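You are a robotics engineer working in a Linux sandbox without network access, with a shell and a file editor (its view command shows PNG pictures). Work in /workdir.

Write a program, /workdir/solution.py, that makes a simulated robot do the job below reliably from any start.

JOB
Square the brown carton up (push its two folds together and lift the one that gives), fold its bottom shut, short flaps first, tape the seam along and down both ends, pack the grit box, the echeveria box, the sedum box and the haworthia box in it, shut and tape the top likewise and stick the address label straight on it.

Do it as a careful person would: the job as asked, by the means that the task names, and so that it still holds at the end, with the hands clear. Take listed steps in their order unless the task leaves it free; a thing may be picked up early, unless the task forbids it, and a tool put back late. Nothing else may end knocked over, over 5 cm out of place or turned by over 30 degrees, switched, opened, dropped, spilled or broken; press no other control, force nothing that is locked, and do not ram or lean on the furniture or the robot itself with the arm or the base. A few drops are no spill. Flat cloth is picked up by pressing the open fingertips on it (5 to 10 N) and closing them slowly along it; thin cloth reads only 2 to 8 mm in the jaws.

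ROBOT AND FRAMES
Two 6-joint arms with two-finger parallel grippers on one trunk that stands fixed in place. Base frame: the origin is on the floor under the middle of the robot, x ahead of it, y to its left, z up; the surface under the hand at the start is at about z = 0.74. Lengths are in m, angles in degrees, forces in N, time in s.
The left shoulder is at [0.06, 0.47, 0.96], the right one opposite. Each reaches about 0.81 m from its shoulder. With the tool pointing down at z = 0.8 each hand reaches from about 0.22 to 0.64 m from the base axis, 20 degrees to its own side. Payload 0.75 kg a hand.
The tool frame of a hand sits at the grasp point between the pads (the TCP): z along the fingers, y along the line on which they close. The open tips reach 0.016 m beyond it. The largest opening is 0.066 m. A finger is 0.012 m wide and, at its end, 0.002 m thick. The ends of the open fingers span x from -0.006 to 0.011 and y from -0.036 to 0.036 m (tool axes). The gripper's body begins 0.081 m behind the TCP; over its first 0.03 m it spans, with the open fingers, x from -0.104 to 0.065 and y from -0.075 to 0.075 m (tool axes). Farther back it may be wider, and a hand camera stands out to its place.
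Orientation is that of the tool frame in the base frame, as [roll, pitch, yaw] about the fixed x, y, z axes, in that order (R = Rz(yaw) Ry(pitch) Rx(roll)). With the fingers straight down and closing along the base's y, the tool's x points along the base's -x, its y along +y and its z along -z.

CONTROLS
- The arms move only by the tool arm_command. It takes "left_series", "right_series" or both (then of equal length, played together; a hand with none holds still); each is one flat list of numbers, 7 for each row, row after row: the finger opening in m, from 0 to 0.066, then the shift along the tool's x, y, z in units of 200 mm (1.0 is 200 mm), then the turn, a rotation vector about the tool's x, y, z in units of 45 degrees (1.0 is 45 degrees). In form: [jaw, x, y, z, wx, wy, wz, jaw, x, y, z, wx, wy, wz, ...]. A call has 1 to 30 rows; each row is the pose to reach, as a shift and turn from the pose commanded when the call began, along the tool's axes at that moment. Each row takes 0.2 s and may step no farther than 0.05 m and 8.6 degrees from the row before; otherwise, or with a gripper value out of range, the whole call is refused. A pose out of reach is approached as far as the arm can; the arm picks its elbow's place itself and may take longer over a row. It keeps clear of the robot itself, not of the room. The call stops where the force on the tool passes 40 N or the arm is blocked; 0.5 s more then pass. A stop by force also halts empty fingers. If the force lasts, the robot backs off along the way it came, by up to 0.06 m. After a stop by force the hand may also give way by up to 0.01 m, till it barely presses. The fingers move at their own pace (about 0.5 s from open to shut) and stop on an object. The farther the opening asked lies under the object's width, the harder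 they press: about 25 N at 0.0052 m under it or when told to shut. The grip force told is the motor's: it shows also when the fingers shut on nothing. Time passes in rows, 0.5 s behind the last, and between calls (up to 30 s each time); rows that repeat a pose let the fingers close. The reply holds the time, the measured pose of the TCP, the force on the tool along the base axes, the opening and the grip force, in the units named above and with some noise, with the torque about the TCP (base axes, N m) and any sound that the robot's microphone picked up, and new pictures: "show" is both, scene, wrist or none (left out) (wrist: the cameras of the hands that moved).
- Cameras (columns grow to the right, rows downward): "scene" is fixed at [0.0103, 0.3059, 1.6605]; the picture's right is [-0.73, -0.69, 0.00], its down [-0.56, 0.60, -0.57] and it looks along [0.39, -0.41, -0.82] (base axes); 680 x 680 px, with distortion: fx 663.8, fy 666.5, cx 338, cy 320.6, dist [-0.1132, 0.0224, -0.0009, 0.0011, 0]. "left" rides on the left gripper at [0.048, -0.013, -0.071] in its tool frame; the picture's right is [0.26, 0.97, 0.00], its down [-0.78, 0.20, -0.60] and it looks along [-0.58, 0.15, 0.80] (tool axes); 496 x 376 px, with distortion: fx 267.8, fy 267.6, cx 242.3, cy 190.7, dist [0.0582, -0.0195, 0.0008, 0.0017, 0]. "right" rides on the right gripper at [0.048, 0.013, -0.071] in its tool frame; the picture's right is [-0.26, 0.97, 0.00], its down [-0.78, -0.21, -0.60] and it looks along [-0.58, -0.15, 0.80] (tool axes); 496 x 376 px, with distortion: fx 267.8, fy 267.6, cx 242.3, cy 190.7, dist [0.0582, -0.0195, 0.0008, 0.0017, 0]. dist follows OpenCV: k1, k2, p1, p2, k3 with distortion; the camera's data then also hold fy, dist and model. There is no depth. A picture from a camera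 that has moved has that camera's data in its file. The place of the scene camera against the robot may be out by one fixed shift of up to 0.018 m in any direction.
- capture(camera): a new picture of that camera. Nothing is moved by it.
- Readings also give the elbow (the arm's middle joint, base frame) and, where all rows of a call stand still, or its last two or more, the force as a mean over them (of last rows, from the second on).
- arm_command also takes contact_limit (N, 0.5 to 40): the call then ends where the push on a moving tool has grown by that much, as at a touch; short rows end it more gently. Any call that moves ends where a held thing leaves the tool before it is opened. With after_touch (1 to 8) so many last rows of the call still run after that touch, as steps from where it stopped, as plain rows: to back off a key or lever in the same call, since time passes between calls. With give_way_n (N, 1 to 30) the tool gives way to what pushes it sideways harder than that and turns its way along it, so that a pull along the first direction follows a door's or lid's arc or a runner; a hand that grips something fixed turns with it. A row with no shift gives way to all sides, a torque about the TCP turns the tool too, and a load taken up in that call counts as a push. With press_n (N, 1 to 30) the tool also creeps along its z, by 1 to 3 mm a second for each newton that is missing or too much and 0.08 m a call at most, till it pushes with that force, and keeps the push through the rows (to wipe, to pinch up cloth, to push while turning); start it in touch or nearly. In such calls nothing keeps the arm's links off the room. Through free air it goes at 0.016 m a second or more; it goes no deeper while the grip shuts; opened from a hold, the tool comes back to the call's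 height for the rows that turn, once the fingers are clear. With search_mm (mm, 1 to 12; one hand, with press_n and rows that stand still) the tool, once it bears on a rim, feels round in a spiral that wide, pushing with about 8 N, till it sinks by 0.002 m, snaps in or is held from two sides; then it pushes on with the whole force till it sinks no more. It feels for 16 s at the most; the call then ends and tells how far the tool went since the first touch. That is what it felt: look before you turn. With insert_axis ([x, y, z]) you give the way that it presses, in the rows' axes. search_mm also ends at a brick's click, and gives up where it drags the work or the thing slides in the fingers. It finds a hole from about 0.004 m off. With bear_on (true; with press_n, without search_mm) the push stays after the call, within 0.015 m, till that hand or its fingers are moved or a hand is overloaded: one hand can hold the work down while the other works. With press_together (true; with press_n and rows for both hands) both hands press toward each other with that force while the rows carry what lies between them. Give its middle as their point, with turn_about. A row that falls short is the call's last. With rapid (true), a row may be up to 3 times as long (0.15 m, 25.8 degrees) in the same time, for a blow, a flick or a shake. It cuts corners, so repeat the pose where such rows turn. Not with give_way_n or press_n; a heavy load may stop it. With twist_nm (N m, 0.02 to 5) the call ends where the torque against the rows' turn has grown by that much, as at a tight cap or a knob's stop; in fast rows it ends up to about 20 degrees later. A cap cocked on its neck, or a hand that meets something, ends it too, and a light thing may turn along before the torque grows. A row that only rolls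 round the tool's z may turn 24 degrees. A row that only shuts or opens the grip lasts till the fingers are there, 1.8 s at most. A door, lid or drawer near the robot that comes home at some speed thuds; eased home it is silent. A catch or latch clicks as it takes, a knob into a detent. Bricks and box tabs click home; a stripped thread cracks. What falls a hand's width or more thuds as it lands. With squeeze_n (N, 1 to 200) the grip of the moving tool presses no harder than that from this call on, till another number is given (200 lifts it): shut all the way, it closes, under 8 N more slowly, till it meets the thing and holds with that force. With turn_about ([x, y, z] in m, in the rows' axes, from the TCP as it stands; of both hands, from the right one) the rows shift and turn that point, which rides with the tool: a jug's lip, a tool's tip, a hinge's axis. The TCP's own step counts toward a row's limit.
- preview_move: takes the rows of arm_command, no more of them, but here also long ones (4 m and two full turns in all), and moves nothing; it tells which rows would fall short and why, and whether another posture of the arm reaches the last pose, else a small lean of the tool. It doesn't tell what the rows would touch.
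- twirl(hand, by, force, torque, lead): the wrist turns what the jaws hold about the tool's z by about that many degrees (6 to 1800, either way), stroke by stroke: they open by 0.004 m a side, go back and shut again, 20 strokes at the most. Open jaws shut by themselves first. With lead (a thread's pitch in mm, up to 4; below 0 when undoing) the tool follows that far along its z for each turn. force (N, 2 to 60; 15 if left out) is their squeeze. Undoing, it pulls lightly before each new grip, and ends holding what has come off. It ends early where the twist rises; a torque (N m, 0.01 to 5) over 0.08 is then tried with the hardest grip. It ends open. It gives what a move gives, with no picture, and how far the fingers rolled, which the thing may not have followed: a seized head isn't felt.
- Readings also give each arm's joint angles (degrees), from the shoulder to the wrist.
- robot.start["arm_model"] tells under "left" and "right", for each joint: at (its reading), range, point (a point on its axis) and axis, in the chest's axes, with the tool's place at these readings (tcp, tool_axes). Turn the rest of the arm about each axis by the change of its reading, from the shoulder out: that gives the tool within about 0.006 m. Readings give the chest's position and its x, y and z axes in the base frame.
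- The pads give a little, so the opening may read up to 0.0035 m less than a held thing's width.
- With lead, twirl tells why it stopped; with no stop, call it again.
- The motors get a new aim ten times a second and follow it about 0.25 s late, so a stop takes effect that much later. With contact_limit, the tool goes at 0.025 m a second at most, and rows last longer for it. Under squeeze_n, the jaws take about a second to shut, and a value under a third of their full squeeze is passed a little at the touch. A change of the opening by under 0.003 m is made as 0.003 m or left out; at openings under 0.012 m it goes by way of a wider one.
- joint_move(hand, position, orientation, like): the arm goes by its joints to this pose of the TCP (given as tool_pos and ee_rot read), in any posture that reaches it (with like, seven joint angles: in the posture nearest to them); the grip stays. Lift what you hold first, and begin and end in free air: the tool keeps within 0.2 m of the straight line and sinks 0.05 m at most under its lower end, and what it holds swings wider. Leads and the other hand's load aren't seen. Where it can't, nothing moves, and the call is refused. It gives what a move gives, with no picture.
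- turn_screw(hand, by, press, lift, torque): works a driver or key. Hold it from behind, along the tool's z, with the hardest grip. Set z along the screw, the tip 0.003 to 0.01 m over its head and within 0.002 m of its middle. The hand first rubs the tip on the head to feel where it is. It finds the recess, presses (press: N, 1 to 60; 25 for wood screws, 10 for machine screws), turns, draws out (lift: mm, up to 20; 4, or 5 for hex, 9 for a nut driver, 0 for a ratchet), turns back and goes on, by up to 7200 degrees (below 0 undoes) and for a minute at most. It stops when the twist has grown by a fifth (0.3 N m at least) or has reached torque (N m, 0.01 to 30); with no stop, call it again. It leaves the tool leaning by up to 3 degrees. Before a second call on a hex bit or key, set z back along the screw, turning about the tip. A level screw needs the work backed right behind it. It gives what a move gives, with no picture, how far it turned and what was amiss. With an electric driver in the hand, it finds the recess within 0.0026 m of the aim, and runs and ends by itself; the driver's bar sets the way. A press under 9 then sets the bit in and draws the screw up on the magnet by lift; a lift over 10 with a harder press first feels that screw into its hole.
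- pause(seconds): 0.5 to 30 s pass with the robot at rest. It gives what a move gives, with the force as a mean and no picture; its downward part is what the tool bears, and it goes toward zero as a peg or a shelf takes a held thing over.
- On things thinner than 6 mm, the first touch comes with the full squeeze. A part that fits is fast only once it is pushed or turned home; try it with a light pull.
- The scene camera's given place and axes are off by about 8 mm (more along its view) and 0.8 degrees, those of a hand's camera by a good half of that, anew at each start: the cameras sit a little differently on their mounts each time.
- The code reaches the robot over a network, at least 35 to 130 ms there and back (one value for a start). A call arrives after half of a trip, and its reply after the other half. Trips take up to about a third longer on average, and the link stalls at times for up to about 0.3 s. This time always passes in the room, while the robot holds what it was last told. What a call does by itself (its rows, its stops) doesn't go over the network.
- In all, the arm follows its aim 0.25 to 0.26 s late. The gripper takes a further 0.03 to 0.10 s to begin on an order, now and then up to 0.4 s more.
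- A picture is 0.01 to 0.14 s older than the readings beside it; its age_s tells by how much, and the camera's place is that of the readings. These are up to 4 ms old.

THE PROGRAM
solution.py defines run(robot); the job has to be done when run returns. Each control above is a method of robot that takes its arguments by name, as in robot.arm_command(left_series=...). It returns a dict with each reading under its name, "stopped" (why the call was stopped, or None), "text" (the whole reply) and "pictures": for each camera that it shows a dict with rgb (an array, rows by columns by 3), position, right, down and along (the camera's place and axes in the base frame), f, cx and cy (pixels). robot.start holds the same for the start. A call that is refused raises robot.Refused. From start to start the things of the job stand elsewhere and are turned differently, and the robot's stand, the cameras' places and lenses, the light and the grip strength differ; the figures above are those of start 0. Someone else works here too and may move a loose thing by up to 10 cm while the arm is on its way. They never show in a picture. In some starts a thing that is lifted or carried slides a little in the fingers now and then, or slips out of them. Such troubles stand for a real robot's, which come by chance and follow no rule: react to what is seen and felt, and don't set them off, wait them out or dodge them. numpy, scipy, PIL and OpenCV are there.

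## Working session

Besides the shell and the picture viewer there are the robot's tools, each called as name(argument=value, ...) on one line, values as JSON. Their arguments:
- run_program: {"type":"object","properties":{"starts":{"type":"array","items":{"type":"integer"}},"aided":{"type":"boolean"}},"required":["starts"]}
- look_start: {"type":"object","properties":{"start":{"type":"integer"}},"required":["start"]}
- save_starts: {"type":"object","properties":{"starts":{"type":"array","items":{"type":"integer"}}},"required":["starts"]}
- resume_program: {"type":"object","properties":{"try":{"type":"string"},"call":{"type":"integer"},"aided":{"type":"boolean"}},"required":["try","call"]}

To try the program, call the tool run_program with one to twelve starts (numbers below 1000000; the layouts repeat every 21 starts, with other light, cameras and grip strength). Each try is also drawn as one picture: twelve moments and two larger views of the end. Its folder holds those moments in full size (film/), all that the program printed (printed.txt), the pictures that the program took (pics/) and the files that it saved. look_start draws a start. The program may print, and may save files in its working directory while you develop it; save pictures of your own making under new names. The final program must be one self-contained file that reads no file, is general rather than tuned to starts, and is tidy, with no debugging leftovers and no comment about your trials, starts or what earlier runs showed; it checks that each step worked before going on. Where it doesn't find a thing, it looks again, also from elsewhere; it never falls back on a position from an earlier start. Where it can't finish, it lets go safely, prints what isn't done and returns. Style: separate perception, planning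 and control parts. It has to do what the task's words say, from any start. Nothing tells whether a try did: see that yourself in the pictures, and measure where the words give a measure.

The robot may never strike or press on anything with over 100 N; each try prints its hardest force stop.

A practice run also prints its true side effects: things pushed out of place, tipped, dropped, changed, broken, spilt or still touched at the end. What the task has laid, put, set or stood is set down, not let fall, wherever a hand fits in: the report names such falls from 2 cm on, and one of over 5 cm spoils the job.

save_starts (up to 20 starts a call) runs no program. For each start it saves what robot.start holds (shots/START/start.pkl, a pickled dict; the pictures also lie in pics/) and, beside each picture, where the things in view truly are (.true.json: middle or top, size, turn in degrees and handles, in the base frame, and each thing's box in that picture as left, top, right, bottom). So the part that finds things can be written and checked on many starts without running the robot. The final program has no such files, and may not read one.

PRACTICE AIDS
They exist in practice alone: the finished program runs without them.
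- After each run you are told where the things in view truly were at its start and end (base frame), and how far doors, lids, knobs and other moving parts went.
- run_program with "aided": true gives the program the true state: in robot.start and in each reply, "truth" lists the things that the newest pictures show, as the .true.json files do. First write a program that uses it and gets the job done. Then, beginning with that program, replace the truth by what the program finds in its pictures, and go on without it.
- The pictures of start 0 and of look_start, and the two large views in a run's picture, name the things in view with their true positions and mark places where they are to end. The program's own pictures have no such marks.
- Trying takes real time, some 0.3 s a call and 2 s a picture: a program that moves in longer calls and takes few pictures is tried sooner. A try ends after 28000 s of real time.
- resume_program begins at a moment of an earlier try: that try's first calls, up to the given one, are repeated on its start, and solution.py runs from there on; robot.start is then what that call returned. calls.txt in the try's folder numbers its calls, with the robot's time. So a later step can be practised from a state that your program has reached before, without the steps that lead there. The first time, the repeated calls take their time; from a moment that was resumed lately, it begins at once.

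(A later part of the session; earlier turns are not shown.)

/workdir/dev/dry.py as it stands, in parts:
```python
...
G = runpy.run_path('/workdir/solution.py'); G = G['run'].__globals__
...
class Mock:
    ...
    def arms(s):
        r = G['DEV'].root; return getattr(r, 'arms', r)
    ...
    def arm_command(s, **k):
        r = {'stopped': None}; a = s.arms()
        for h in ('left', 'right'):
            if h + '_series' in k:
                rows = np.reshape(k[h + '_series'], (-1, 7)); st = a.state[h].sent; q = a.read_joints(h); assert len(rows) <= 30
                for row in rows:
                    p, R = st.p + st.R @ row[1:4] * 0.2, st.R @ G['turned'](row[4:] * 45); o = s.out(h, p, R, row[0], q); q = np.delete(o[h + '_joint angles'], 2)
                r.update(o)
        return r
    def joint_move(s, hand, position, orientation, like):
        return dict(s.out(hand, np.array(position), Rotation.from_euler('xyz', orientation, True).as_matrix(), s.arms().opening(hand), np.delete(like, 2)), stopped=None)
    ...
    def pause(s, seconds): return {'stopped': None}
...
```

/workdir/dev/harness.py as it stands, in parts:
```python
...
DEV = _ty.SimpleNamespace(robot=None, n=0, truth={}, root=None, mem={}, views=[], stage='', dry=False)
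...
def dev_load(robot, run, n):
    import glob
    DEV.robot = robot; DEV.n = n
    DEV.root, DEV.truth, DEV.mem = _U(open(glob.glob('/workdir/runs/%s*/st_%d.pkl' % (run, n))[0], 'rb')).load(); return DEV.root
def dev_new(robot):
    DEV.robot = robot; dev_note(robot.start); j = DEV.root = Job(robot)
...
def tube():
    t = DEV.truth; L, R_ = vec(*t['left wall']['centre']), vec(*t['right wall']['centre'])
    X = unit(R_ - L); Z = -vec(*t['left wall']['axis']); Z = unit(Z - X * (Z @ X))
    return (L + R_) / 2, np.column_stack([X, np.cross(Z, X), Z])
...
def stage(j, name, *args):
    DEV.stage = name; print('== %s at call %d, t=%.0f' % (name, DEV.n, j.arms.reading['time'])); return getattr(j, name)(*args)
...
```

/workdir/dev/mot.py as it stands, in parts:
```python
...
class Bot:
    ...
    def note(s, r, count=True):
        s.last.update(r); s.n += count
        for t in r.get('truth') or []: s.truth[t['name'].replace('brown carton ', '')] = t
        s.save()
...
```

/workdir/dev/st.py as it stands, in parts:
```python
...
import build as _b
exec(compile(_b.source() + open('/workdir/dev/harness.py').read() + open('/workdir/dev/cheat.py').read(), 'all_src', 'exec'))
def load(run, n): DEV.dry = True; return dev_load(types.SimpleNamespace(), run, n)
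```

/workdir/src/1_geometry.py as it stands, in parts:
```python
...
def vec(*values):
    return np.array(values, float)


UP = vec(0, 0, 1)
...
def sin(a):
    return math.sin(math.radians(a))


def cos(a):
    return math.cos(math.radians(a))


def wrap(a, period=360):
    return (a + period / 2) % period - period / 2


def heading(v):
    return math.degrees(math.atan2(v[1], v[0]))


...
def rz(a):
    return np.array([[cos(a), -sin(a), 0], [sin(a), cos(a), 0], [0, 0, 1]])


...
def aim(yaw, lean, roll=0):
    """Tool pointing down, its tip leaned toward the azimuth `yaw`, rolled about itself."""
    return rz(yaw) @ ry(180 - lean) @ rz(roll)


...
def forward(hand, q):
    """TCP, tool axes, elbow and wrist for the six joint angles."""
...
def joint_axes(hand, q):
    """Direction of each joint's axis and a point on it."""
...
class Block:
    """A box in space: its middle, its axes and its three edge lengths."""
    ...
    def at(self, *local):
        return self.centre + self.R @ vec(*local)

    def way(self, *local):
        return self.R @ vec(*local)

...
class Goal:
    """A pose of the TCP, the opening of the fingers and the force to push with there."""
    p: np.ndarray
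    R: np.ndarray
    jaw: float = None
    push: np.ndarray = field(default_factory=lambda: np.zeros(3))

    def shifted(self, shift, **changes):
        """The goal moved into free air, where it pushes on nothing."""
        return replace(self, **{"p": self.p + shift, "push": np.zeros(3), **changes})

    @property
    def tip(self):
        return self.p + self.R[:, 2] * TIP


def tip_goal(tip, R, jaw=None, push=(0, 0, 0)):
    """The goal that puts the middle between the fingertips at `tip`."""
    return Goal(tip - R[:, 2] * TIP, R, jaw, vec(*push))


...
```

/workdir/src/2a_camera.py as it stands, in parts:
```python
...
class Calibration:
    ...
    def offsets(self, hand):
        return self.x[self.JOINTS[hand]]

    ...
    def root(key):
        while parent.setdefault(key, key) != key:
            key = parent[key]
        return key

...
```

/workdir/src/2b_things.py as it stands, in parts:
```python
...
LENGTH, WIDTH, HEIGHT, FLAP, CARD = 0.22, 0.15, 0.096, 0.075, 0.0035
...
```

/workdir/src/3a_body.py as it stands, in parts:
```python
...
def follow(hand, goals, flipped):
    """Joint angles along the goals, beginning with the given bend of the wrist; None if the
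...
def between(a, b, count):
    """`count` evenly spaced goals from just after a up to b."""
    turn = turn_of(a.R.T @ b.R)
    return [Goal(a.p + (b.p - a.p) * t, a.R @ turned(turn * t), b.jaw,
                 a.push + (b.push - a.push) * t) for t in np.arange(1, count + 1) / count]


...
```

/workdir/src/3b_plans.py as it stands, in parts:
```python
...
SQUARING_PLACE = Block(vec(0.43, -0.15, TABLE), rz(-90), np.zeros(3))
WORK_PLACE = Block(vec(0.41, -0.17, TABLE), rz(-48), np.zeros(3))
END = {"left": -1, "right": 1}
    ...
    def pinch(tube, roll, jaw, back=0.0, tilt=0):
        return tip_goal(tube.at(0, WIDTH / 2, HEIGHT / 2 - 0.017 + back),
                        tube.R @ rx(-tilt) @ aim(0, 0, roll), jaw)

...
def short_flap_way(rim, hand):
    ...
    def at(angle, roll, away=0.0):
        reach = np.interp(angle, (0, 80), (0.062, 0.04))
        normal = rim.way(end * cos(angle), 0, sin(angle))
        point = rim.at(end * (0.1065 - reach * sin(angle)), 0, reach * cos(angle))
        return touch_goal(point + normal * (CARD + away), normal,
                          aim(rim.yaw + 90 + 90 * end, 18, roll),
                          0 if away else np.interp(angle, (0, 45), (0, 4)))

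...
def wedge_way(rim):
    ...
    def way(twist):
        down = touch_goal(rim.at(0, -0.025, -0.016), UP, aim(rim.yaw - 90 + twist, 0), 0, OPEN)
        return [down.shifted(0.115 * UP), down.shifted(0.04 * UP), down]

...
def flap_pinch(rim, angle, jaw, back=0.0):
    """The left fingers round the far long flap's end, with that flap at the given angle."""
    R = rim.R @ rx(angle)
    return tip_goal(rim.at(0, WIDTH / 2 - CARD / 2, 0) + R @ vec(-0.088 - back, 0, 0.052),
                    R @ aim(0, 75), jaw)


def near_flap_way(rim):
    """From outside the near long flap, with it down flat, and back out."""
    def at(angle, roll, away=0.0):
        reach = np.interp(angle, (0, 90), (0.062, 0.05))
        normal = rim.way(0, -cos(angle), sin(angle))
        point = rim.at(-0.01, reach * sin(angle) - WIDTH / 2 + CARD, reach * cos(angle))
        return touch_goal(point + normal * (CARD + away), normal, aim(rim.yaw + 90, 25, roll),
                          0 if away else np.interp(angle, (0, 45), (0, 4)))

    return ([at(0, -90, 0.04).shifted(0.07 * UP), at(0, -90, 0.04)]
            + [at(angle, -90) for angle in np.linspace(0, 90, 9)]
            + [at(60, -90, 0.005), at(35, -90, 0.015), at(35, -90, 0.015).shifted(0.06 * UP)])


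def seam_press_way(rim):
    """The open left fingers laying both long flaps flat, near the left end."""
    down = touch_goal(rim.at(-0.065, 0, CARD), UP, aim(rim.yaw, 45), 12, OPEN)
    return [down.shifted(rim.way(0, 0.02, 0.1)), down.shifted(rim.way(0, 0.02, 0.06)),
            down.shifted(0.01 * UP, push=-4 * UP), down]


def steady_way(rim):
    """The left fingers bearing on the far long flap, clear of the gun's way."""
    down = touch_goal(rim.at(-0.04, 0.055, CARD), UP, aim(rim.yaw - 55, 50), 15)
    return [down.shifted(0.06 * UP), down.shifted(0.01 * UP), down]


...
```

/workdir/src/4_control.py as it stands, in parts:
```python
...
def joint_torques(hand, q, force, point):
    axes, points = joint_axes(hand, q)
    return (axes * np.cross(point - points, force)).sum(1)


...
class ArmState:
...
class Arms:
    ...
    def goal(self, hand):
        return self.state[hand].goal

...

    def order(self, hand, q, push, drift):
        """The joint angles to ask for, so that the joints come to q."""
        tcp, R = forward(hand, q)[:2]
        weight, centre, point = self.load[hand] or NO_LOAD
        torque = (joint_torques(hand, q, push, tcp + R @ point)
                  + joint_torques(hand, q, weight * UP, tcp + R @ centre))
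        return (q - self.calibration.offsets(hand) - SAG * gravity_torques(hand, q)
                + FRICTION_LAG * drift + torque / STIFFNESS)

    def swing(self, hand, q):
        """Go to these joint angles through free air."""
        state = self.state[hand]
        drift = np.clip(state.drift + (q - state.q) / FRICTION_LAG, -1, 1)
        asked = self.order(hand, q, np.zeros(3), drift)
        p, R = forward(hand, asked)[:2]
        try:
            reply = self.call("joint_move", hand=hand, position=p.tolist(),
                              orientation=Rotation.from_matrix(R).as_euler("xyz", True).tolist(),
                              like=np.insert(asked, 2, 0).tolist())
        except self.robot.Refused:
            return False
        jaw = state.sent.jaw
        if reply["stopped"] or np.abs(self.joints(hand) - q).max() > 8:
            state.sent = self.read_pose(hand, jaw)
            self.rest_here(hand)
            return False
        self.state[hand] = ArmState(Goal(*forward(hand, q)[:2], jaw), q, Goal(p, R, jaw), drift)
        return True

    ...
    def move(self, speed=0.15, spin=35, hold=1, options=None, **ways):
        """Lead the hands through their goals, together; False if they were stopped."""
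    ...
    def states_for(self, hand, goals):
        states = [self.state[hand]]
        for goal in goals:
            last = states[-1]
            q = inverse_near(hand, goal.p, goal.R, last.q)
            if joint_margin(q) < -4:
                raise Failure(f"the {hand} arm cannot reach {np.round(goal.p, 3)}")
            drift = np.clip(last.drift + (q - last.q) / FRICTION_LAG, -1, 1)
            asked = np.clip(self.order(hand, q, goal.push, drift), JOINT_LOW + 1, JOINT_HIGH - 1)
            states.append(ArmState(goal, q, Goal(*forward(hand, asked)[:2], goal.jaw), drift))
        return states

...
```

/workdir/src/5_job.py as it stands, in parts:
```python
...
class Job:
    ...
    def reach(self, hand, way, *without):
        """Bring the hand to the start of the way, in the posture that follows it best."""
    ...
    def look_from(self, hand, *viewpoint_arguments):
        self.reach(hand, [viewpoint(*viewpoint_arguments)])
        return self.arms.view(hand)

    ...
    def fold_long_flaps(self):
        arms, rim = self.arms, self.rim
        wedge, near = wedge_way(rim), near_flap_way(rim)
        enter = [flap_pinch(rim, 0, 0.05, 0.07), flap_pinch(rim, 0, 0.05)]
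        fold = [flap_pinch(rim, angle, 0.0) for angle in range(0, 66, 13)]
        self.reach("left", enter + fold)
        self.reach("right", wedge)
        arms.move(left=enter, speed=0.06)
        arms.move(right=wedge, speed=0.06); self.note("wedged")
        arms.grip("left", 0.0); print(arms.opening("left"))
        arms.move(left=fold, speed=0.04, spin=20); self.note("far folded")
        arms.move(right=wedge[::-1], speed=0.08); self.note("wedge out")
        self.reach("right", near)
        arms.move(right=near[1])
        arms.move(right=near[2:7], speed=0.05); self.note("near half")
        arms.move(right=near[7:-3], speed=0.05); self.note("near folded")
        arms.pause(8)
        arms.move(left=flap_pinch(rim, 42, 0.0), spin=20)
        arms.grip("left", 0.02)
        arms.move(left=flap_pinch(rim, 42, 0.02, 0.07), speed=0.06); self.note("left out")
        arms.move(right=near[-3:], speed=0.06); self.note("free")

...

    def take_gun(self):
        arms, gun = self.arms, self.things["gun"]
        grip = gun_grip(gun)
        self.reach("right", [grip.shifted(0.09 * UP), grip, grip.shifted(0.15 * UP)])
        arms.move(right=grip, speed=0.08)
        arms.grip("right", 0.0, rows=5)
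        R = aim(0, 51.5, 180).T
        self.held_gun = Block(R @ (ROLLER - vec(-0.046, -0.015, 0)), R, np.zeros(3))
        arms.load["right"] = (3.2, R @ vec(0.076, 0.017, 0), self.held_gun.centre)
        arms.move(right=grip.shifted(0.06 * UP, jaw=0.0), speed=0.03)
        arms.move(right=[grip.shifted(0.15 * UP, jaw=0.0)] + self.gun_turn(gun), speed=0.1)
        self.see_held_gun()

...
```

```bash
cd /workdir && sed -i 's/aim(rim.yaw + 90 + 90 \* end, 18, roll),/aim(rim.yaw + 90 + 90 * end, np.interp(angle, (45, 110), (35, 18)), roll),/; s/WORK_PLACE = Block(vec(0.41, -0.17, TABLE)/WORK_PLACE = Block(vec(0.405, -0.155, TABLE)/' src/3b_plans.py && ./go 20
```

```text
== stand at call 124, t=162
== fold_short_flaps at call 150, t=162
== fold_long_flaps at call 163, t=162
0.0
== press_seam at call 195, t=162
== take_gun at call 204, t=162
   held gun [0.117 0.036 0.147] true [-0.198  0.006  0.245] False turn [-22.4 125.7 -11.1]
== tape_first at call 214, t=162
== tape_second at call 223, t=162
end at call 232 real 1 s
dry run ok, calls up to 232
```

resume_program(try="036_start13", call=124, aided=true)

```text
start 13: the program ran to its end; ended at 283 s after 71 calls; force stops 0; side effects: none; picture: runs/037_start13/film.png
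truly, at the start (base frame, m): brown carton middle [0.43, -0.155, 0.742], turned -90.0 degrees; grit box middle [0.615, -0.047, 0.756], turned 151.0 degrees; brown carton inside top [0.388, -0.155, 0.818], turned -90.0 degrees; echeveria box middle [0.28, 0.183, 0.76], turned 100.0 degrees; sedum box middle [0.469, 0.041, 0.76], turned 115.0 degrees; haworthia box middle [0.427, 0.211, 0.76], turned -160.0 degrees; address label middle [0.578, 0.07, 0.815], turned -90.0 degrees; brown carton left bottom flap middle [0.348, -0.12, 0.748], turned to 0.0 degrees (shut 90.0, open 0.0); brown carton front bottom flap middle [0.344, -0.155, 0.742], turned to 0.0 degrees (shut 90.0, open 0.0); brown carton left wall middle [0.43, -0.12, 0.748], turned to 2.0 degrees (shut 90.0, open 0.0); brown carton left top flap middle [0.512, -0.12, 0.748], turned to 0.0 degrees (shut 90.0, open 0.0); brown carton back bottom flap middle [0.344, -0.305, 0.751], turned to 0.0 degrees (shut 90.0, open 0.0); brown carton front top flap middle [0.516, -0.155, 0.742], turned to 0.0 degrees (shut 90.0, open 0.0); brown carton back wall middle [0.43, -0.305, 0.751], turned to 178.0 degrees (shut 90.0, open 0.0); brown carton right bottom flap middle [0.347, -0.34, 0.744], turned to -0.0 degrees (shut 90.0, open 0.0); brown carton right wall middle [0.43, -0.34, 0.744], turned to 2.0 degrees (shut 90.0, open 0.0)
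truly, at the end (base frame, m): brown carton middle [0.385, -0.197, 0.864], turned -40.0 degrees; grit box middle [0.615, -0.047, 0.756], turned 151.0 degrees; brown carton inside top [0.434, -0.138, 0.906], turned -40.0 degrees; sedum box middle [0.482, 0.076, 0.76], turned 124.0 degrees; haworthia box middle [0.427, 0.211, 0.76], turned -160.0 degrees; address label middle [0.578, 0.07, 0.815], turned -90.0 degrees; brown carton left wall middle [0.347, -0.067, 0.864], turned to 90.2 degrees (shut 90.0, open 0.0); brown carton front bottom flap middle [0.404, -0.174, 0.935], turned to 52.8 degrees (shut 90.0, open 0.0); brown carton left bottom flap middle [0.377, -0.091, 0.91], turned to 87.0 degrees (shut 90.0, open 0.0); brown carton back bottom flap middle [0.468, -0.096, 0.943], turned to 36.0 degrees (shut 90.0, open 0.0); brown carton left top flap middle [0.349, -0.068, 0.782], turned to 4.0 degrees (shut 90.0, open 0.0); brown carton right bottom flap middle [0.49, -0.185, 0.91], turned to 87.4 degrees (shut 90.0, open 0.0); brown carton back wall middle [0.482, -0.078, 0.864], turned to 89.8 degrees (shut 90.0, open 0.0); brown carton right wall middle [0.52, -0.209, 0.864], turned to 90.2 degrees (shut 90.0, open 0.0); brown carton back top flap middle [0.482, -0.079, 0.778], turned to 0.7 degrees (shut 90.0, open 0.0); brown carton front top flap middle [0.386, -0.196, 0.778], turned to 1.9 degrees (shut 90.0, open 0.0)
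truly, parts that move: brown carton left bottom flap turns from 90 (shut) to 0 (open) degrees: 0 at the start, 0 to 135.7 on the way, 87 at the end; brown carton front bottom flap turns from 90 (shut) to 0 (open) degrees: 0 at the start, -1.5 to 90.3 on the way, 52.8 at the end; brown carton left wall turns from 90 (shut) to 0 (open) degrees: 2 at the start, 2 to 135 on the way, 90.2 at the end; brown carton left top flap turns from 90 (shut) to 0 (open) degrees: 0 at the start, 0 to 4 on the way, 4 at the end; brown carton back bottom flap turns from 90 (shut) to 0 (open) degrees: 0 at the start, -0.7 to 63.4 on the way, 36 at the end; brown carton front top flap turns from 90 (shut) to 0 (open) degrees: 0 at the start, -2.2 to 2.6 on the way, 1.9 at the end; brown carton back wall turns from 90 (shut) to 0 (open) degrees: 178 at the start, 45 to 178 on the way, 89.8 at the end; brown carton right bottom flap turns from 90 (shut) to 0 (open) degrees: -0 at the start, -0 to 133.7 on the way, 87.4 at the end
== stand at call 124, t=162
134 pinched L e[-1  0  1] F[ 2 -1  1] R e[-1  3  3] F[-2 -4  3] [ 0.432 -0.116  0.819] yaw -101 Z[ 0.98 -0.18  0.  ] bbf=-1 fbf=1 lbf=0 lw=92 rbf=0
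136 turned L e[-1  0  0] F[ 1 -1  0] R e[-1 -1  2] F[-6 -6 -3] [ 0.407 -0.155  0.873] yaw -48 Z[ 0.02 -0.01 -1.  ] bbf=-1 fbf=1 lbf=0 lw=90 rbf=0
140 free L e[-2  0  0] F[1 0 0] R e[-2  0  3] F[-9 -6 -3] [ 0.409 -0.154  0.864] yaw -48 Z[-0.  0. -1.] bbf=0 fbf=1 lbf=0 lw=90 rbf=0
150 standing L e[-3  0  0] F[-3  6 -3] R e[ 0 -1 -1] F[0 0 2] [ 0.409 -0.154  0.864] yaw -48 Z[-0.  0. -1.] bbf=0 fbf=1 lbf=0 lw=90 rbf=0
== fold_short_flaps at call 150, t=196
160 in L e[-2  2 -7] F[  7 -11   3] R e[ 0 -4 -2] F[-1  3  4] [ 0.409 -0.152  0.864] yaw -48 Z[-0.  0. -1.] bbf=0 fbf=1 lbf=136 lw=90 rbf=130
163 free L e[ 1  1 -2] F[ 4 -7  0] R e[-1  0  2] F[-10  -2  -2] [ 0.408 -0.152  0.864] yaw -48 Z[-0.  0. -1.] bbf=0 fbf=1 lbf=82 lw=90 rbf=80
== fold_long_flaps at call 163, t=226
175 wedged L e[-1  0  1] F[-2  4  1] R e[1 0 2] F[1 0 3] [ 0.41  -0.152  0.864] yaw -48 Z[-0.  0. -1.] bbf=0 fbf=1 lbf=97 lw=90 rbf=96
0.0025
178 far folded L e[10  4 13] F[-1  8  7] R e[ 1 -3 -3] F[-1 -3 -2] [ 0.414 -0.152  0.865] yaw -46 Z[ 0.01 -0.01 -1.  ] bbf=51 fbf=1 lbf=101 lw=88 rbf=101
180 wedge out L e[ 4 -1 11] F[0 1 4] R e[ 0 -1 -3] F[ 0  0 -4] [ 0.416 -0.154  0.869] yaw -45 Z[ 0.04  0.01 -1.  ] bbf=60 fbf=-2 lbf=88 lw=90 rbf=88
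186 near half L e[22 12  4] F[4 5 1] R e[-1 -4 -3] F[-10  -9   7] [ 0.44  -0.134  0.864] yaw -40 Z[-0.  0. -1.] bbf=63 fbf=18 lbf=87 lw=88 rbf=89
188 near folded L e[17  8  4] F[3 2 2] R e[ 0 -1  1] F[-1  0 11] [ 0.435 -0.14   0.864] yaw -40 Z[-0.  0. -1.] bbf=63 fbf=90 lbf=90 lw=89 rbf=90
193 left out L e[ 2 -1 -1] F[ 2 -5 -2] R e[ 0 -1  0] F[-1 -1 10] [ 0.434 -0.138  0.864] yaw -39 Z[-0.  0. -1.] bbf=36 fbf=90 lbf=90 lw=90 rbf=90
195 free L e[2 0 0] F[ 1 -3 -3] R e[ 0 -1 -2] F[ 1  1 -2] [ 0.434 -0.138  0.864] yaw -39 Z[-0.  0. -1.] bbf=36 fbf=53 lbf=87 lw=90 rbf=87
end at call 195 real 123 s
```

```bash
cd /workdir && python3 - <<'EOF'
s=open('src/1_geometry.py').read()
s=s.replace('''    """A pose of the TCP, the opening of the fingers and the force to push with there."""''','''    """A pose of the TCP, the opening of the fingers, and the force and torque to exert there."""''')
s=s.replace('''    push: np.ndarray = field(default_factory=lambda: np.zeros(3))
''','''    push: np.ndarray = field(default_factory=lambda: np.zeros(3))
    twist: np.ndarray = field(default_factory=lambda: np.zeros(3))
''')
s=s.replace('''        return replace(self, **{"p": self.p + shift, "push": np.zeros(3), **changes})''','''        return replace(Goal(self.p + shift, self.R, self.jaw), **changes)''')
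open('src/1_geometry.py','w').write(s)
s=open('src/3a_body.py').read()
s=s.replace('''                 a.push + (b.push - a.push) * t) for t in np.arange(1, count + 1) / count]''','''                 a.push + (b.push - a.push) * t, a.twist + (b.twist - a.twist) * t)
            for t in np.arange(1, count + 1) / count]''')
open('src/3a_body.py','w').write(s)
s=open('src/4_control.py').read()
s=s.replace("def order(self, hand, q, push, drift):","def order(self, hand, q, goal, drift):")
s=s.replace('''        torque = (joint_torques(hand, q, push, tcp + R @ point)
''','''        torque = (joint_torques(hand, q, goal.push, tcp + R @ point)
                  + joint_axes(hand, q)[0] @ goal.twist
''')
s=s.replace('''        asked = self.order(hand, q, np.zeros(3), drift)
''','''        goal = Goal(*forward(hand, q)[:2], state.sent.jaw)
        asked = self.order(hand, q, goal, drift)
''')
s=s.replace("ArmState(Goal(*forward(hand, q)[:2], jaw), q, Goal(p, R, jaw), drift)","ArmState(goal, q, Goal(p, R, jaw), drift)")
s=s.replace("self.order(hand, q, goal.push, drift)","self.order(hand, q, goal, drift)")
open('src/4_control.py','w').write(s)
s=open('src/3b_plans.py').read()
s=s.replace("rim.at(0, -0.025, -0.016)","rim.at(0, -0.032, -0.018)")
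s=s.replace('''    return tip_goal(rim.at(0, WIDTH / 2 - CARD / 2, 0) + R @ vec(-0.088 - back, 0, 0.052),
                    R @ aim(0, 75), jaw)
''','''    goal = tip_goal(rim.at(0, WIDTH / 2 - CARD / 2, 0) + R @ vec(-0.088 - back, 0, 0.052),
                    R @ aim(0, 75), jaw)
    return goal if jaw else replace(goal, push=-2 * UP, twist=rim.way(min(angle / 200, 0.2), 0, 0))


def against(pinch, pusher):
    """The pinch, bracing the carton against the other hand's level push."""
    force = -pusher.push * vec(1, 1, 0)
    return replace(pinch, push=pinch.push + force,
                   twist=pinch.twist + np.cross(pusher.tip - pinch.tip, force) * UP)
''')
s=s.replace("rim.at(-0.01, reach","rim.at(-0.035, reach")
s=s.replace('''aim(rim.yaw + 90, 25, roll),
                          0 if away else np.interp(angle, (0, 45), (0, 4)))''','''aim(rim.yaw + 90, 25, roll),
                          0 if away else np.interp(angle, (0, 25), (0, 4)))''')
open('src/3b_plans.py','w').write(s)
s=open('src/5_job.py').read()
s=s.replace('''        arms.move(left=fold, speed=0.04, spin=20); self.note("far folded")
        arms.move(right=wedge[::-1], speed=0.08); self.note("wedge out")
''','''        arms.move(left=fold[:4], speed=0.04, spin=20); self.note("far folded")
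        arms.move(right=wedge[::-1], speed=0.08)
        arms.move(left=fold[4:], speed=0.04, spin=20); self.note("wedge out")
''')
s=s.replace('''        arms.move(right=near[2:7], speed=0.05); self.note("near half")
        arms.move(right=near[7:-3], speed=0.05); self.note("near folded")
''','''        arms.move(right=near[2:7], left=[against(fold[-1], g) for g in near[2:7]], speed=0.05); self.note("near half")
        arms.move(right=near[7:-3], left=[against(fold[-1], g) for g in near[7:-3]], speed=0.05); self.note("near folded")
''')
open('src/5_job.py','w').write(s)
s=open('dev/harness.py').read()
s=s.replace('''.load(); return DEV.root
def dev_new''','''.load()
    for st in DEV.root.arms.state.values():
        for g in (st.goal, st.sent): g.__dict__.setdefault('twist', np.zeros(3))
    return DEV.root
def dev_new''')
open('dev/harness.py','w').write(s)
EOF
cat > tmp/e.py <<'EOF'
def trial(robot):
    j = dev_load(robot, '037', 163)
    for s in 'fold_long_flaps see_standing press_seam take_gun tape_first tape_second'.split(): stage(j, s)
EOF
./go 20
```

```text
== fold_long_flaps at call 163, t=226
0.0
== see_standing at call 196, t=226
== press_seam at call 203, t=226
== take_gun at call 209, t=226
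   held gun [0.117 0.036 0.147] true [-0.198  0.006  0.245] False turn [-22.4 125.7 -11.1]
== tape_first at call 219, t=226
== tape_second at call 228, t=226
end at call 237 real 1 s
dry run ok, calls up to 237
```

resume_program(try="037_start13", call=163, aided=true)

```text
start 13: the program ran to its end; ended at 364 s after 74 calls; force stops 0; side effects: plant carton back is still touched; plant carton back bottom is still touched; post gun is still touched; plant carton left bottom is still touched; picture: runs/038_start13/film.png
truly, at the start (base frame, m): brown carton middle [0.43, -0.155, 0.742], turned -90.0 degrees; grit box middle [0.615, -0.047, 0.756], turned 151.0 degrees; brown carton inside top [0.388, -0.155, 0.818], turned -90.0 degrees; echeveria box middle [0.28, 0.183, 0.76], turned 100.0 degrees; sedum box middle [0.469, 0.041, 0.76], turned 115.0 degrees; haworthia box middle [0.427, 0.211, 0.76], turned -160.0 degrees; address label middle [0.578, 0.07, 0.815], turned -90.0 degrees; brown carton left bottom flap middle [0.348, -0.12, 0.748], turned to 0.0 degrees (shut 90.0, open 0.0); brown carton front bottom flap middle [0.344, -0.155, 0.742], turned to 0.0 degrees (shut 90.0, open 0.0); brown carton left wall middle [0.43, -0.12, 0.748], turned to 2.0 degrees (shut 90.0, open 0.0); brown carton left top flap middle [0.512, -0.12, 0.748], turned to 0.0 degrees (shut 90.0, open 0.0); brown carton back bottom flap middle [0.344, -0.305, 0.751], turned to 0.0 degrees (shut 90.0, open 0.0); brown carton front top flap middle [0.516, -0.155, 0.742], turned to 0.0 degrees (shut 90.0, open 0.0); brown carton back wall middle [0.43, -0.305, 0.751], turned to 178.0 degrees (shut 90.0, open 0.0); brown carton right bottom flap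 middle [0.347, -0.34, 0.744], turned to -0.0 degrees (shut 90.0, open 0.0); brown carton right wall middle [0.43, -0.34, 0.744], turned to 2.0 degrees (shut 90.0, open 0.0)
truly, at the end (base frame, m): brown carton middle [0.267, -0.046, 0.877], turned -112.0 degrees; grit box middle [0.615, -0.047, 0.756], turned 151.0 degrees; brown carton inside top [0.335, -0.081, 0.92], turned -112.0 degrees; echeveria box middle [0.28, 0.183, 0.76], turned 100.0 degrees; sedum box middle [0.482, 0.076, 0.76], turned 124.0 degrees; haworthia box middle [0.427, 0.211, 0.76], turned -160.0 degrees; address label middle [0.578, 0.07, 0.815], turned -90.0 degrees; brown carton back wall middle [0.407, -0.109, 0.879], turned to 91.9 degrees (shut 90.0, open 0.0); brown carton back bottom flap middle [0.392, -0.117, 0.963], turned to 14.9 degrees (shut 90.0, open 0.0); brown carton left bottom flap middle [0.362, -0.012, 0.922], turned to 108.9 degrees (shut 90.0, open 0.0); red tape gun middle [0.321, -0.023, 1.059], turned -47.0 degrees; brown carton left wall middle [0.379, 0.025, 0.896], turned to 88.1 degrees (shut 90.0, open 0.0); brown carton front bottom flap middle [0.29, -0.068, 0.948], turned to 52.3 degrees (shut 90.0, open 0.0); brown carton back top flap middle [0.417, -0.098, 0.794], turned to -4.2 degrees (shut 90.0, open 0.0); brown carton right bottom flap middle [0.307, -0.152, 0.913], turned to 85.9 degrees (shut 90.0, open 0.0); brown carton left top flap middle [0.385, 0.034, 0.814], turned to 3.9 degrees (shut 90.0, open 0.0)
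truly, parts that move: brown carton left bottom flap turns from 90 (shut) to 0 (open) degrees: 0 at the start, 0 to 135.7 on the way, 108.9 at the end; brown carton front bottom flap turns from 90 (shut) to 0 (open) degrees: 0 at the start, 0 to 90.3 on the way, 52.3 at the end; brown carton left wall turns from 90 (shut) to 0 (open) degrees: 2 at the start, 2 to 92.4 on the way, 88.1 at the end; brown carton left top flap turns from 90 (shut) to 0 (open) degrees: 0 at the start, 0 to 4 on the way, 3.9 at the end; brown carton back bottom flap turns from 90 (shut) to 0 (open) degrees: 0 at the start, -0.7 to 66.9 on the way, 14.9 at the end; brown carton front top flap turns from 90 (shut) to 0 (open) degrees: 0 at the start, -0.8 to 2.5 on the way, 2.5 at the end; brown carton back wall turns from 90 (shut) to 0 (open) degrees: 178 at the start, 87.6 to 178 on the way, 91.9 at the end; brown carton right bottom flap turns from 90 (shut) to 0 (open) degrees: -0 at the start, -0 to 133.7 on the way, 85.9 at the end
 1 -3] F[-7 -5  3] [ 0.41  -0.152  0.864] yaw -48 Z[-0.  0. -1.] bbf=67 fbf=52 lbf=88 lw=88 rbf=89
189 near folded L e[5 2 1] F[1 2 4] R e[-1  0  0] F[-4 -3 11] [ 0.412 -0.151  0.864] yaw -47 Z[-0.  0. -1.] bbf=67 fbf=90 lbf=90 lw=88 rbf=90
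194 left out L e[ 1  0 -1] F[ 2 -4 -3] R e[-1  0  1] F[-3 -1 11] [ 0.412 -0.151  0.864] yaw -47 Z[-0.  0. -1.] bbf=38 fbf=90 lbf=90 lw=88 rbf=90
196 free L e[ 1  1 -1] F[ 1 -4 -1] R e[ 0  0 -2] F[ 1  0 -3] [ 0.412 -0.154  0.864] yaw -48 Z[-0.  0. -1.] bbf=38 fbf=53 lbf=88 lw=88 rbf=88
== see_standing at call 196, t=283
203 standing L e[-2  0  1] F[-4  6 -2] R e[0 0 0] F[4 0 1] [ 0.412 -0.154  0.864] yaw -48 Z[-0.  0. -1.] bbf=38 fbf=53 lbf=88 lw=88 rbf=88
== press_seam at call 203, t=290
209 pressed L e[ -5  14 -36] F[0 0 6] R e[0 0 1] F[ 0  0 -1] [ 0.382 -0.166  0.864] yaw -41 Z[-0.  0. -1.] bbf=39 fbf=53 lbf=129 lw=88 rbf=88
== take_gun at call 209, t=298
   held gun [0.117 0.036 0.147] true [0.116 0.036 0.139] True turn [-0.  -2.1  0.7]
== tape_first at call 219, t=320
221 aim [160. -50.] -45 fk [158   8 -39] true [155  11 -43] k -47 F [-9 -6 -4] w 0.0216 carton [-10 -30 -47] 6 bbf=39 fbf=53 lbf=129 lw=88 rbf=88
223 aim [126. -50.] -45 fk [111  11 -36] true [113  14 -47] k -47 F [13  6 -5] w 0.0220 carton [-11 -30 -47] 6 bbf=39 fbf=53 lbf=129 lw=87 rbf=88
226 aim [107.  14.] 15 fk [110 -12  -5] true [114  -6 -10] k 15 F [ 4  7 -2] w 0.0220 carton [-11 -30 -47] 6 bbf=39 fbf=53 lbf=129 lw=87 rbf=88
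228 aim [30. 14.] 5 fk [ 85 -18  -5] true [109  -5 -11] k 17 F [11  6 -6] w 0.0241 carton [-12 -32 -47] 7 bbf=39 fbf=54 lbf=130 lw=87 rbf=88
== tape_second at call 228, t=341
230 steady L e[6 9 6] F[ 4  0 28] R e[ -1  -5 -14] F[ 2  2 -3] [ 0.347 -0.089  0.887] yaw -105 Z[-0.01  0.2  -0.98] bbf=16 fbf=52 lbf=110 lw=88 rbf=86
   call 232 {'stopped': 'stopped in row 15 (right hand): the arm was blocked; the commanded pose is now the measured one'}
233 aim [-100.   14.] 45 fk [-9  0 19] true [14  9 24] k 48 F [-3  4  4] w 0.0230 carton [-98   5 -32] -62 bbf=15 fbf=52 lbf=109 lw=88 rbf=86
   call 234 {'stopped': 'stopped in row 15 (right hand): the arm was blocked; the commanded pose is now the measured one'}
235 aim [-126.    3.] 58 fk [-22   4  28] true [-2 13 32] k 51 F [-1  6  2] w 0.0227 carton [-104   -3  -32] -64 bbf=15 fbf=52 lbf=109 lw=88 rbf=86
237 aim [-126.  -60.] 58 fk [-62  27  25] true [-19  29  90] k 87 F [ 6  2 16] w 0.0464 carton [-106   -4  -33] -65 bbf=15 fbf=52 lbf=109 lw=88 rbf=86
end at call 237 real 198 s
```

```bash
cd /workdir && python3 - <<'EOF'
s=open('src/3b_plans.py').read()
s=s.replace("point = rim.at(-0.035, reach * sin(angle) - WIDTH / 2 + CARD, reach * cos(angle))","point = rim.at(np.interp(angle, (55, 90), (-0.035, 0.035)),\n                       reach * sin(angle) - WIDTH / 2 + CARD, reach * cos(angle))")
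s=s.replace('''            + [at(60, -90, 0.005), at(35, -90, 0.015), at(35, -90, 0.015).shifted(0.06 * UP)])''','''            + [at(90, -90).shifted(rim.way(0.02, -0.03, 0.06))])''')
open('src/3b_plans.py','w').write(s)
s=open('src/5_job.py').read()
s=s.replace("near[7:-3]","near[7:-1]")
s=s.replace('''        arms.pause(8)
''','')
a=s.index('        arms.move(right=near[-3:]'); b=s.index('    def take_gun')
s=s[:a]+'''        press = seam_press_way(rim)
        arms.move(left=[flap_pinch(rim, 10, 0.05, 0.09).shifted(0.04 * UP)] + press, speed=0.08); self.note("pressed")
        arms.move(right=near[-1]); self.note("free")

'''+s[b:]
open('src/5_job.py','w').write(s)
s=open('dev/dry.py').read()
s=s.replace("                r.update(o)\n","                r.update(o)\n        s.check(r)\n")
s=s.replace("    def joint_move(s,","""    def check(s, r):
        a = s.arms(); q = {h: np.delete(r.get(h + '_joint angles', a.reading[h + '_joint angles']), 2) + a.calibration.offsets(h) for h in ('left', 'right')}
        L, R = (G['body_spheres'](h, q[h], a.state[h].sent.jaw) for h in q); g = (G['cdist'](L[0], R[0]) - L[1][:, None] - R[1]).min()
        if g < 0.03: print('   MOCK: arms %.0f mm apart after call' % (g * 1000), G['DEV'].n + 1)
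    def joint_move(s,""")
open('dev/dry.py','w').write(s)
EOF
cat > tmp/e.py <<'EOF'
def trial(robot):
    j = dev_load(robot, '037', 163)
    for s in 'fold_long_flaps'.split(): stage(j, s)
    j.look_from('right', j.rim.centre, 75, 35, 0.33); c, K = tube()
    if not DEV.dry: j.rim = Block(vec(c[0], c[1], j.rim.centre[2]), rz(-48 + wrap(heading(K[:, 0]) + 48, 180)), np.zeros(3))
    for s in 'take_gun tape_first tape_second'.split(): stage(j, s)
EOF
./go 20
```

```text
    G['run'](Mock()); print('dry run ok, calls up to', G['DEV'].n)
    ~~~~~~~~^^^^^^^^
  File "/workdir/solution.py", line 1208, in run
    try: trial(robot)
         ~~~~~^^^^^^^
  File "/workdir/solution.py", line 1259, in trial
    for s in 'take_gun tape_first tape_second'.split(): stage(j, s)
                                                        ~~~~~^^^^^^
  File "/workdir/solution.py", line 1205, in stage
    DEV.stage = name; print('== %s at call %d, t=%.0f' % (name, DEV.n, j.arms.reading['time'])); return getattr(j, name)(*args)
                                                                                                        ~~~~~~~~~~~~~~~~^^^^^^^
  File "/workdir/solution.py", line 1145, in tape_second
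    arms.move(left=[press[-1].shifted(0.02 * UP), press[-1].shifted(self.rim.way(-0.02, 0.08, 0.05), jaw=0.0)] + steady, speed=0.08); self.note("steady")
    ~~~~~~~~~^^^^^^^^^^^^^^^^^^^^^^^^^^^^^^^^^^^^^^^^^^^^^^^^^^^^^^^^^^^^^^^^^^^^^^^^^^^^^^^^^^^^^^^^^^^^^^^^^^^^^^^^^^^^^^^^^^^^^^^
  File "/workdir/solution.py", line 925, in move
    states = {hand: self.states_for(hand, way[1:] + way[-1:] * hold)
                    ~~~~~~~~~~~~~~~^^^^^^^^^^^^^^^^^^^^^^^^^^^^^^^^^
  File "/workdir/solution.py", line 937, in states_for
    raise Failure(f"the {hand} arm cannot reach {np.round(goal.p, 3)}")
<run_path>.Failure: the left arm cannot reach [ 0.41  -0.039  0.983]
```

```bash
cd /workdir && python3 - <<'EOF'
s=open('src/3b_plans.py').read()
s=s.replace('''rim.at(-0.04, 0.055, CARD), UP, aim(rim.yaw - 55, 50), 15)
    return [down.shifted(0.06 * UP),''','''rim.at(-0.05, 0.052, CARD), UP, aim(rim.yaw - 48, 55), 15)
    return [down.shifted(0.03 * UP),''')
open('src/3b_plans.py','w').write(s)
s=open('src/5_job.py').read()
s=s.replace("press[-1].shifted(self.rim.way(-0.02, 0.08, 0.05), jaw=0.0)","press[-1].shifted(self.rim.way(-0.02, 0.06, 0.03), jaw=0.0)")
open('src/5_job.py','w').write(s)
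EOF
./go 20
```

```text
    G['run'](Mock()); print('dry run ok, calls up to', G['DEV'].n)
    ~~~~~~~~^^^^^^^^
  File "/workdir/solution.py", line 1208, in run
    try: trial(robot)
         ~~~~~^^^^^^^
  File "/workdir/solution.py", line 1259, in trial
    for s in 'take_gun tape_first tape_second'.split(): stage(j, s)
                                                        ~~~~~^^^^^^
  File "/workdir/solution.py", line 1205, in stage
    DEV.stage = name; print('== %s at call %d, t=%.0f' % (name, DEV.n, j.arms.reading['time'])); return getattr(j, name)(*args)
                                                                                                        ~~~~~~~~~~~~~~~~^^^^^^^
  File "/workdir/solution.py", line 1145, in tape_second
    arms.move(left=[press[-1].shifted(0.02 * UP), press[-1].shifted(self.rim.way(-0.02, 0.06, 0.03), jaw=0.0)] + steady, speed=0.08); self.note("steady")
    ~~~~~~~~~^^^^^^^^^^^^^^^^^^^^^^^^^^^^^^^^^^^^^^^^^^^^^^^^^^^^^^^^^^^^^^^^^^^^^^^^^^^^^^^^^^^^^^^^^^^^^^^^^^^^^^^^^^^^^^^^^^^^^^^
  File "/workdir/solution.py", line 925, in move
    states = {hand: self.states_for(hand, way[1:] + way[-1:] * hold)
                    ~~~~~~~~~~~~~~~^^^^^^^^^^^^^^^^^^^^^^^^^^^^^^^^^
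  File "/workdir/solution.py", line 937, in states_for
    raise Failure(f"the {hand} arm cannot reach {np.round(goal.p, 3)}")
<run_path>.Failure: the left arm cannot reach [ 0.399 -0.055  0.961]
```

```bash
cd /workdir && python3 - <<'EOF'
s=open('src/5_job.py').read()
s=s.replace('''        arms.move(left=[flap_pinch(rim, 10, 0.05, 0.09).shifted(0.04 * UP)] + press, speed=0.08); self.note("pressed")
''','''        self.things["carton"] = Block(rim.at(0, 0, -0.06), rim.R, vec(0.225, 0.155, 0.22))
        print(arms.state["left"].q.round(), follow("left", press + steady_way(rim), False)[[0, -1]].round(), follow("left", press + steady_way(rim), True)[[0, -1]].round())
        self.reach("left", press + steady_way(rim))
        arms.move(left=press, speed=0.08); self.note("pressed")
''')
open('src/5_job.py','w').write(s)
EOF
./go 20
```

```text
== fold_long_flaps at call 163, t=226
0.0
[ 74.  22. 117.  51. -48. -74.] [[ 64.  31.  62. -16.  45.  23.]
 [ 46.  43.  66.  59.  47. -83.]] [[  64.   31.   62.  164.  -45. -157.]
 [  46.   43.   66.  239.  -47. -263.]]
== take_gun at call 206, t=226
   held gun [0.117 0.036 0.147] true [-0.198  0.006  0.245] False turn [-22.4 125.7 -11.1]
== tape_first at call 216, t=226
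== tape_second at call 225, t=226
end at call 234 real 1 s
dry run ok, calls up to 234
```

resume_program(try="037_start13", call=163, aided=true)

```text
start 13: the program crashed; ended at 313 s after 53 calls; force stops 0; side effects: post gun is still touched; picture: runs/039_start13/film.png
truly, at the start (base frame, m): brown carton middle [0.43, -0.155, 0.742], turned -90.0 degrees; grit box middle [0.615, -0.047, 0.756], turned 151.0 degrees; brown carton inside top [0.388, -0.155, 0.818], turned -90.0 degrees; echeveria box middle [0.28, 0.183, 0.76], turned 100.0 degrees; sedum box middle [0.469, 0.041, 0.76], turned 115.0 degrees; haworthia box middle [0.427, 0.211, 0.76], turned -160.0 degrees; address label middle [0.578, 0.07, 0.815], turned -90.0 degrees; brown carton left bottom flap middle [0.348, -0.12, 0.748], turned to 0.0 degrees (shut 90.0, open 0.0); brown carton front bottom flap middle [0.344, -0.155, 0.742], turned to 0.0 degrees (shut 90.0, open 0.0); brown carton left wall middle [0.43, -0.12, 0.748], turned to 2.0 degrees (shut 90.0, open 0.0); brown carton left top flap middle [0.512, -0.12, 0.748], turned to 0.0 degrees (shut 90.0, open 0.0); brown carton back bottom flap middle [0.344, -0.305, 0.751], turned to 0.0 degrees (shut 90.0, open 0.0); brown carton front top flap middle [0.516, -0.155, 0.742], turned to 0.0 degrees (shut 90.0, open 0.0); brown carton back wall middle [0.43, -0.305, 0.751], turned to 178.0 degrees (shut 90.0, open 0.0); brown carton right bottom flap middle [0.347, -0.34, 0.744], turned to -0.0 degrees (shut 90.0, open 0.0); brown carton right wall middle [0.43, -0.34, 0.744], turned to 2.0 degrees (shut 90.0, open 0.0)
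truly, at the end (base frame, m): brown carton middle [0.393, -0.298, 0.864], turned -42.0 degrees; grit box middle [0.615, -0.047, 0.756], turned 151.0 degrees; echeveria box middle [0.28, 0.183, 0.76], turned 100.0 degrees; sedum box middle [0.482, 0.076, 0.76], turned 124.0 degrees; haworthia box middle [0.427, 0.211, 0.76], turned -160.0 degrees; address label middle [0.578, 0.07, 0.815], turned -90.0 degrees; red tape gun middle [0.34, -0.498, 0.969], turned -169.0 degrees; brown carton left wall middle [0.361, -0.165, 0.864], turned to 90.6 degrees (shut 90.0, open 0.0); brown carton left bottom flap middle [0.389, -0.191, 0.911], turned to 86.6 degrees (shut 90.0, open 0.0); brown carton back wall middle [0.494, -0.183, 0.864], turned to 89.4 degrees (shut 90.0, open 0.0); brown carton back bottom flap middle [0.479, -0.2, 0.942], turned to 37.9 degrees (shut 90.0, open 0.0); brown carton back top flap middle [0.494, -0.183, 0.778], turned to 0.6 degrees (shut 90.0, open 0.0); brown carton front bottom flap middle [0.413, -0.276, 0.936], turned to 51.9 degrees (shut 90.0, open 0.0); brown carton front top flap middle [0.393, -0.298, 0.778], turned to 1.0 degrees (shut 90.0, open 0.0); brown carton right bottom flap middle [0.498, -0.29, 0.91], turned to 87.6 degrees (shut 90.0, open 0.0); brown carton right wall middle [0.527, -0.315, 0.864], turned to 90.6 degrees (shut 90.0, open 0.0)
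truly, parts that move: brown carton left bottom flap turns from 90 (shut) to 0 (open) degrees: 0 at the start, 0 to 135.7 on the way, 86.6 at the end; brown carton front bottom flap turns from 90 (shut) to 0 (open) degrees: 0 at the start, 0 to 90.3 on the way, 51.9 at the end; brown carton left wall turns from 90 (shut) to 0 (open) degrees: 2 at the start, 2 to 135 on the way, 90.6 at the end; brown carton left top flap turns from 90 (shut) to 0 (open) degrees: 0 at the start, 0 to 4 on the way, 4 at the end; brown carton back bottom flap turns from 90 (shut) to 0 (open) degrees: 0 at the start, -0.7 to 66.9 on the way, 37.9 at the end; brown carton front top flap turns from 90 (shut) to 0 (open) degrees: 0 at the start, 0 to 1 on the way, 1 at the end; brown carton back wall turns from 90 (shut) to 0 (open) degrees: 178 at the start, 45 to 178 on the way, 89.4 at the end; brown carton right bottom flap turns from 90 (shut) to 0 (open) degrees: -0 at the start, -0 to 133.7 on the way, 87.6 at the end
near folded L e[5 1 2] F[3 0 4] R e[-13  15   1] F[-5  5 11] [ 0.416 -0.156  0.864] yaw -47 Z[-0.  0. -1.] bbf=66 fbf=90 lbf=90 lw=92 rbf=90
193 left out L e[ 1  1 -1] F[ 2 -5 -2] R e[-7  8  0] F[-3  3 11] [ 0.422 -0.163  0.864] yaw -47 Z[-0.  0. -1.] bbf=38 fbf=90 lbf=90 lw=92 rbf=90
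[ 74.  22. 117.  51. -48. -74.] [[ 64.  31.  62. -16.  45.  23.]
 [ 46.  43.  66.  59.  47. -83.]] [[  64.   31.   62.  164.  -45. -157.]
 [  46.   43.   66.  239.  -47. -263.]]
201 pressed L e[ -9  15 -47] F[ 0 -2  2] R e[0 0 1] F[ 0  1 -2] [ 0.444 -0.244  0.864] yaw -43 Z[-0.  0. -1.] bbf=38 fbf=52 lbf=88 lw=92 rbf=89
203 free L e[ -9  16 -48] F[ 1 -1  1] R e[ 0 -2 -2] F[-3 -2 -1] [ 0.444 -0.244  0.864] yaw -43 Z[-0.  0. -1.] bbf=38 fbf=52 lbf=88 lw=92 rbf=89
== take_gun at call 206, t=291
   held gun [0.117 0.036 0.147] true [0.117 0.038 0.138] True turn [ 0.  -2.5 -0.1]
== tape_first at call 216, t=312
end at call 216 real 85 s
Traceback (most recent call last):
  File "solution.py", line 1211, in run
    try: trial(robot)
         ~~~~~^^^^^^^
  File "solution.py", line 1262, in trial
    for s in 'take_gun tape_first tape_second'.split(): stage(j, s)
                                                        ~~~~~^^^^^^
  File "solution.py", line 1208, in stage
    DEV.stage = name; print('== %s at call %d, t=%.0f' % (name, DEV.n, j.arms.reading['time'])); return getattr(j, name)(*args)
                                                                                                        ~~~~~~~~~~~~~~~~^^^^^^^
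  File "solution.py", line 1138, in tape_first
    self.roll((0.2, 0.03, 0), (0.16, -0.05, -45), speed=0.12)
    ~~~~~~~~~^^^^^^^^^^^^^^^^^^^^^^^^^^^^^^^^^^^^^^^^^^^^^^^^
  File "solution.py", line 1132, in roll
    self.arms.move(right=gun_way(self.held_gun, self.rim, *stations), speed=speed, spin=20)
    ~~~~~~~~~~~~~~^^^^^^^^^^^^^^^^^^^^^^^^^^^^^^^^^^^^^^^^^^^^^^^^^^^^^^^^^^^^^^^^^^^^^^^^^
  File "solution.py", line 925, in move
    states = {hand: self.states_for(hand, way[1:] + way[-1:] * hold)
                    ~~~~~~~~~~~~~~~^^^^^^^^^^^^^^^^^^^^^^^^^^^^^^^^^
  File "solution.py", line 937, in states_for
    raise Failure(f"the {hand} arm cannot reach {np.round(goal.p, 3)}")
<run_path>.Failure: the right arm cannot reach [ 0.656 -0.447  1.03 ]
```

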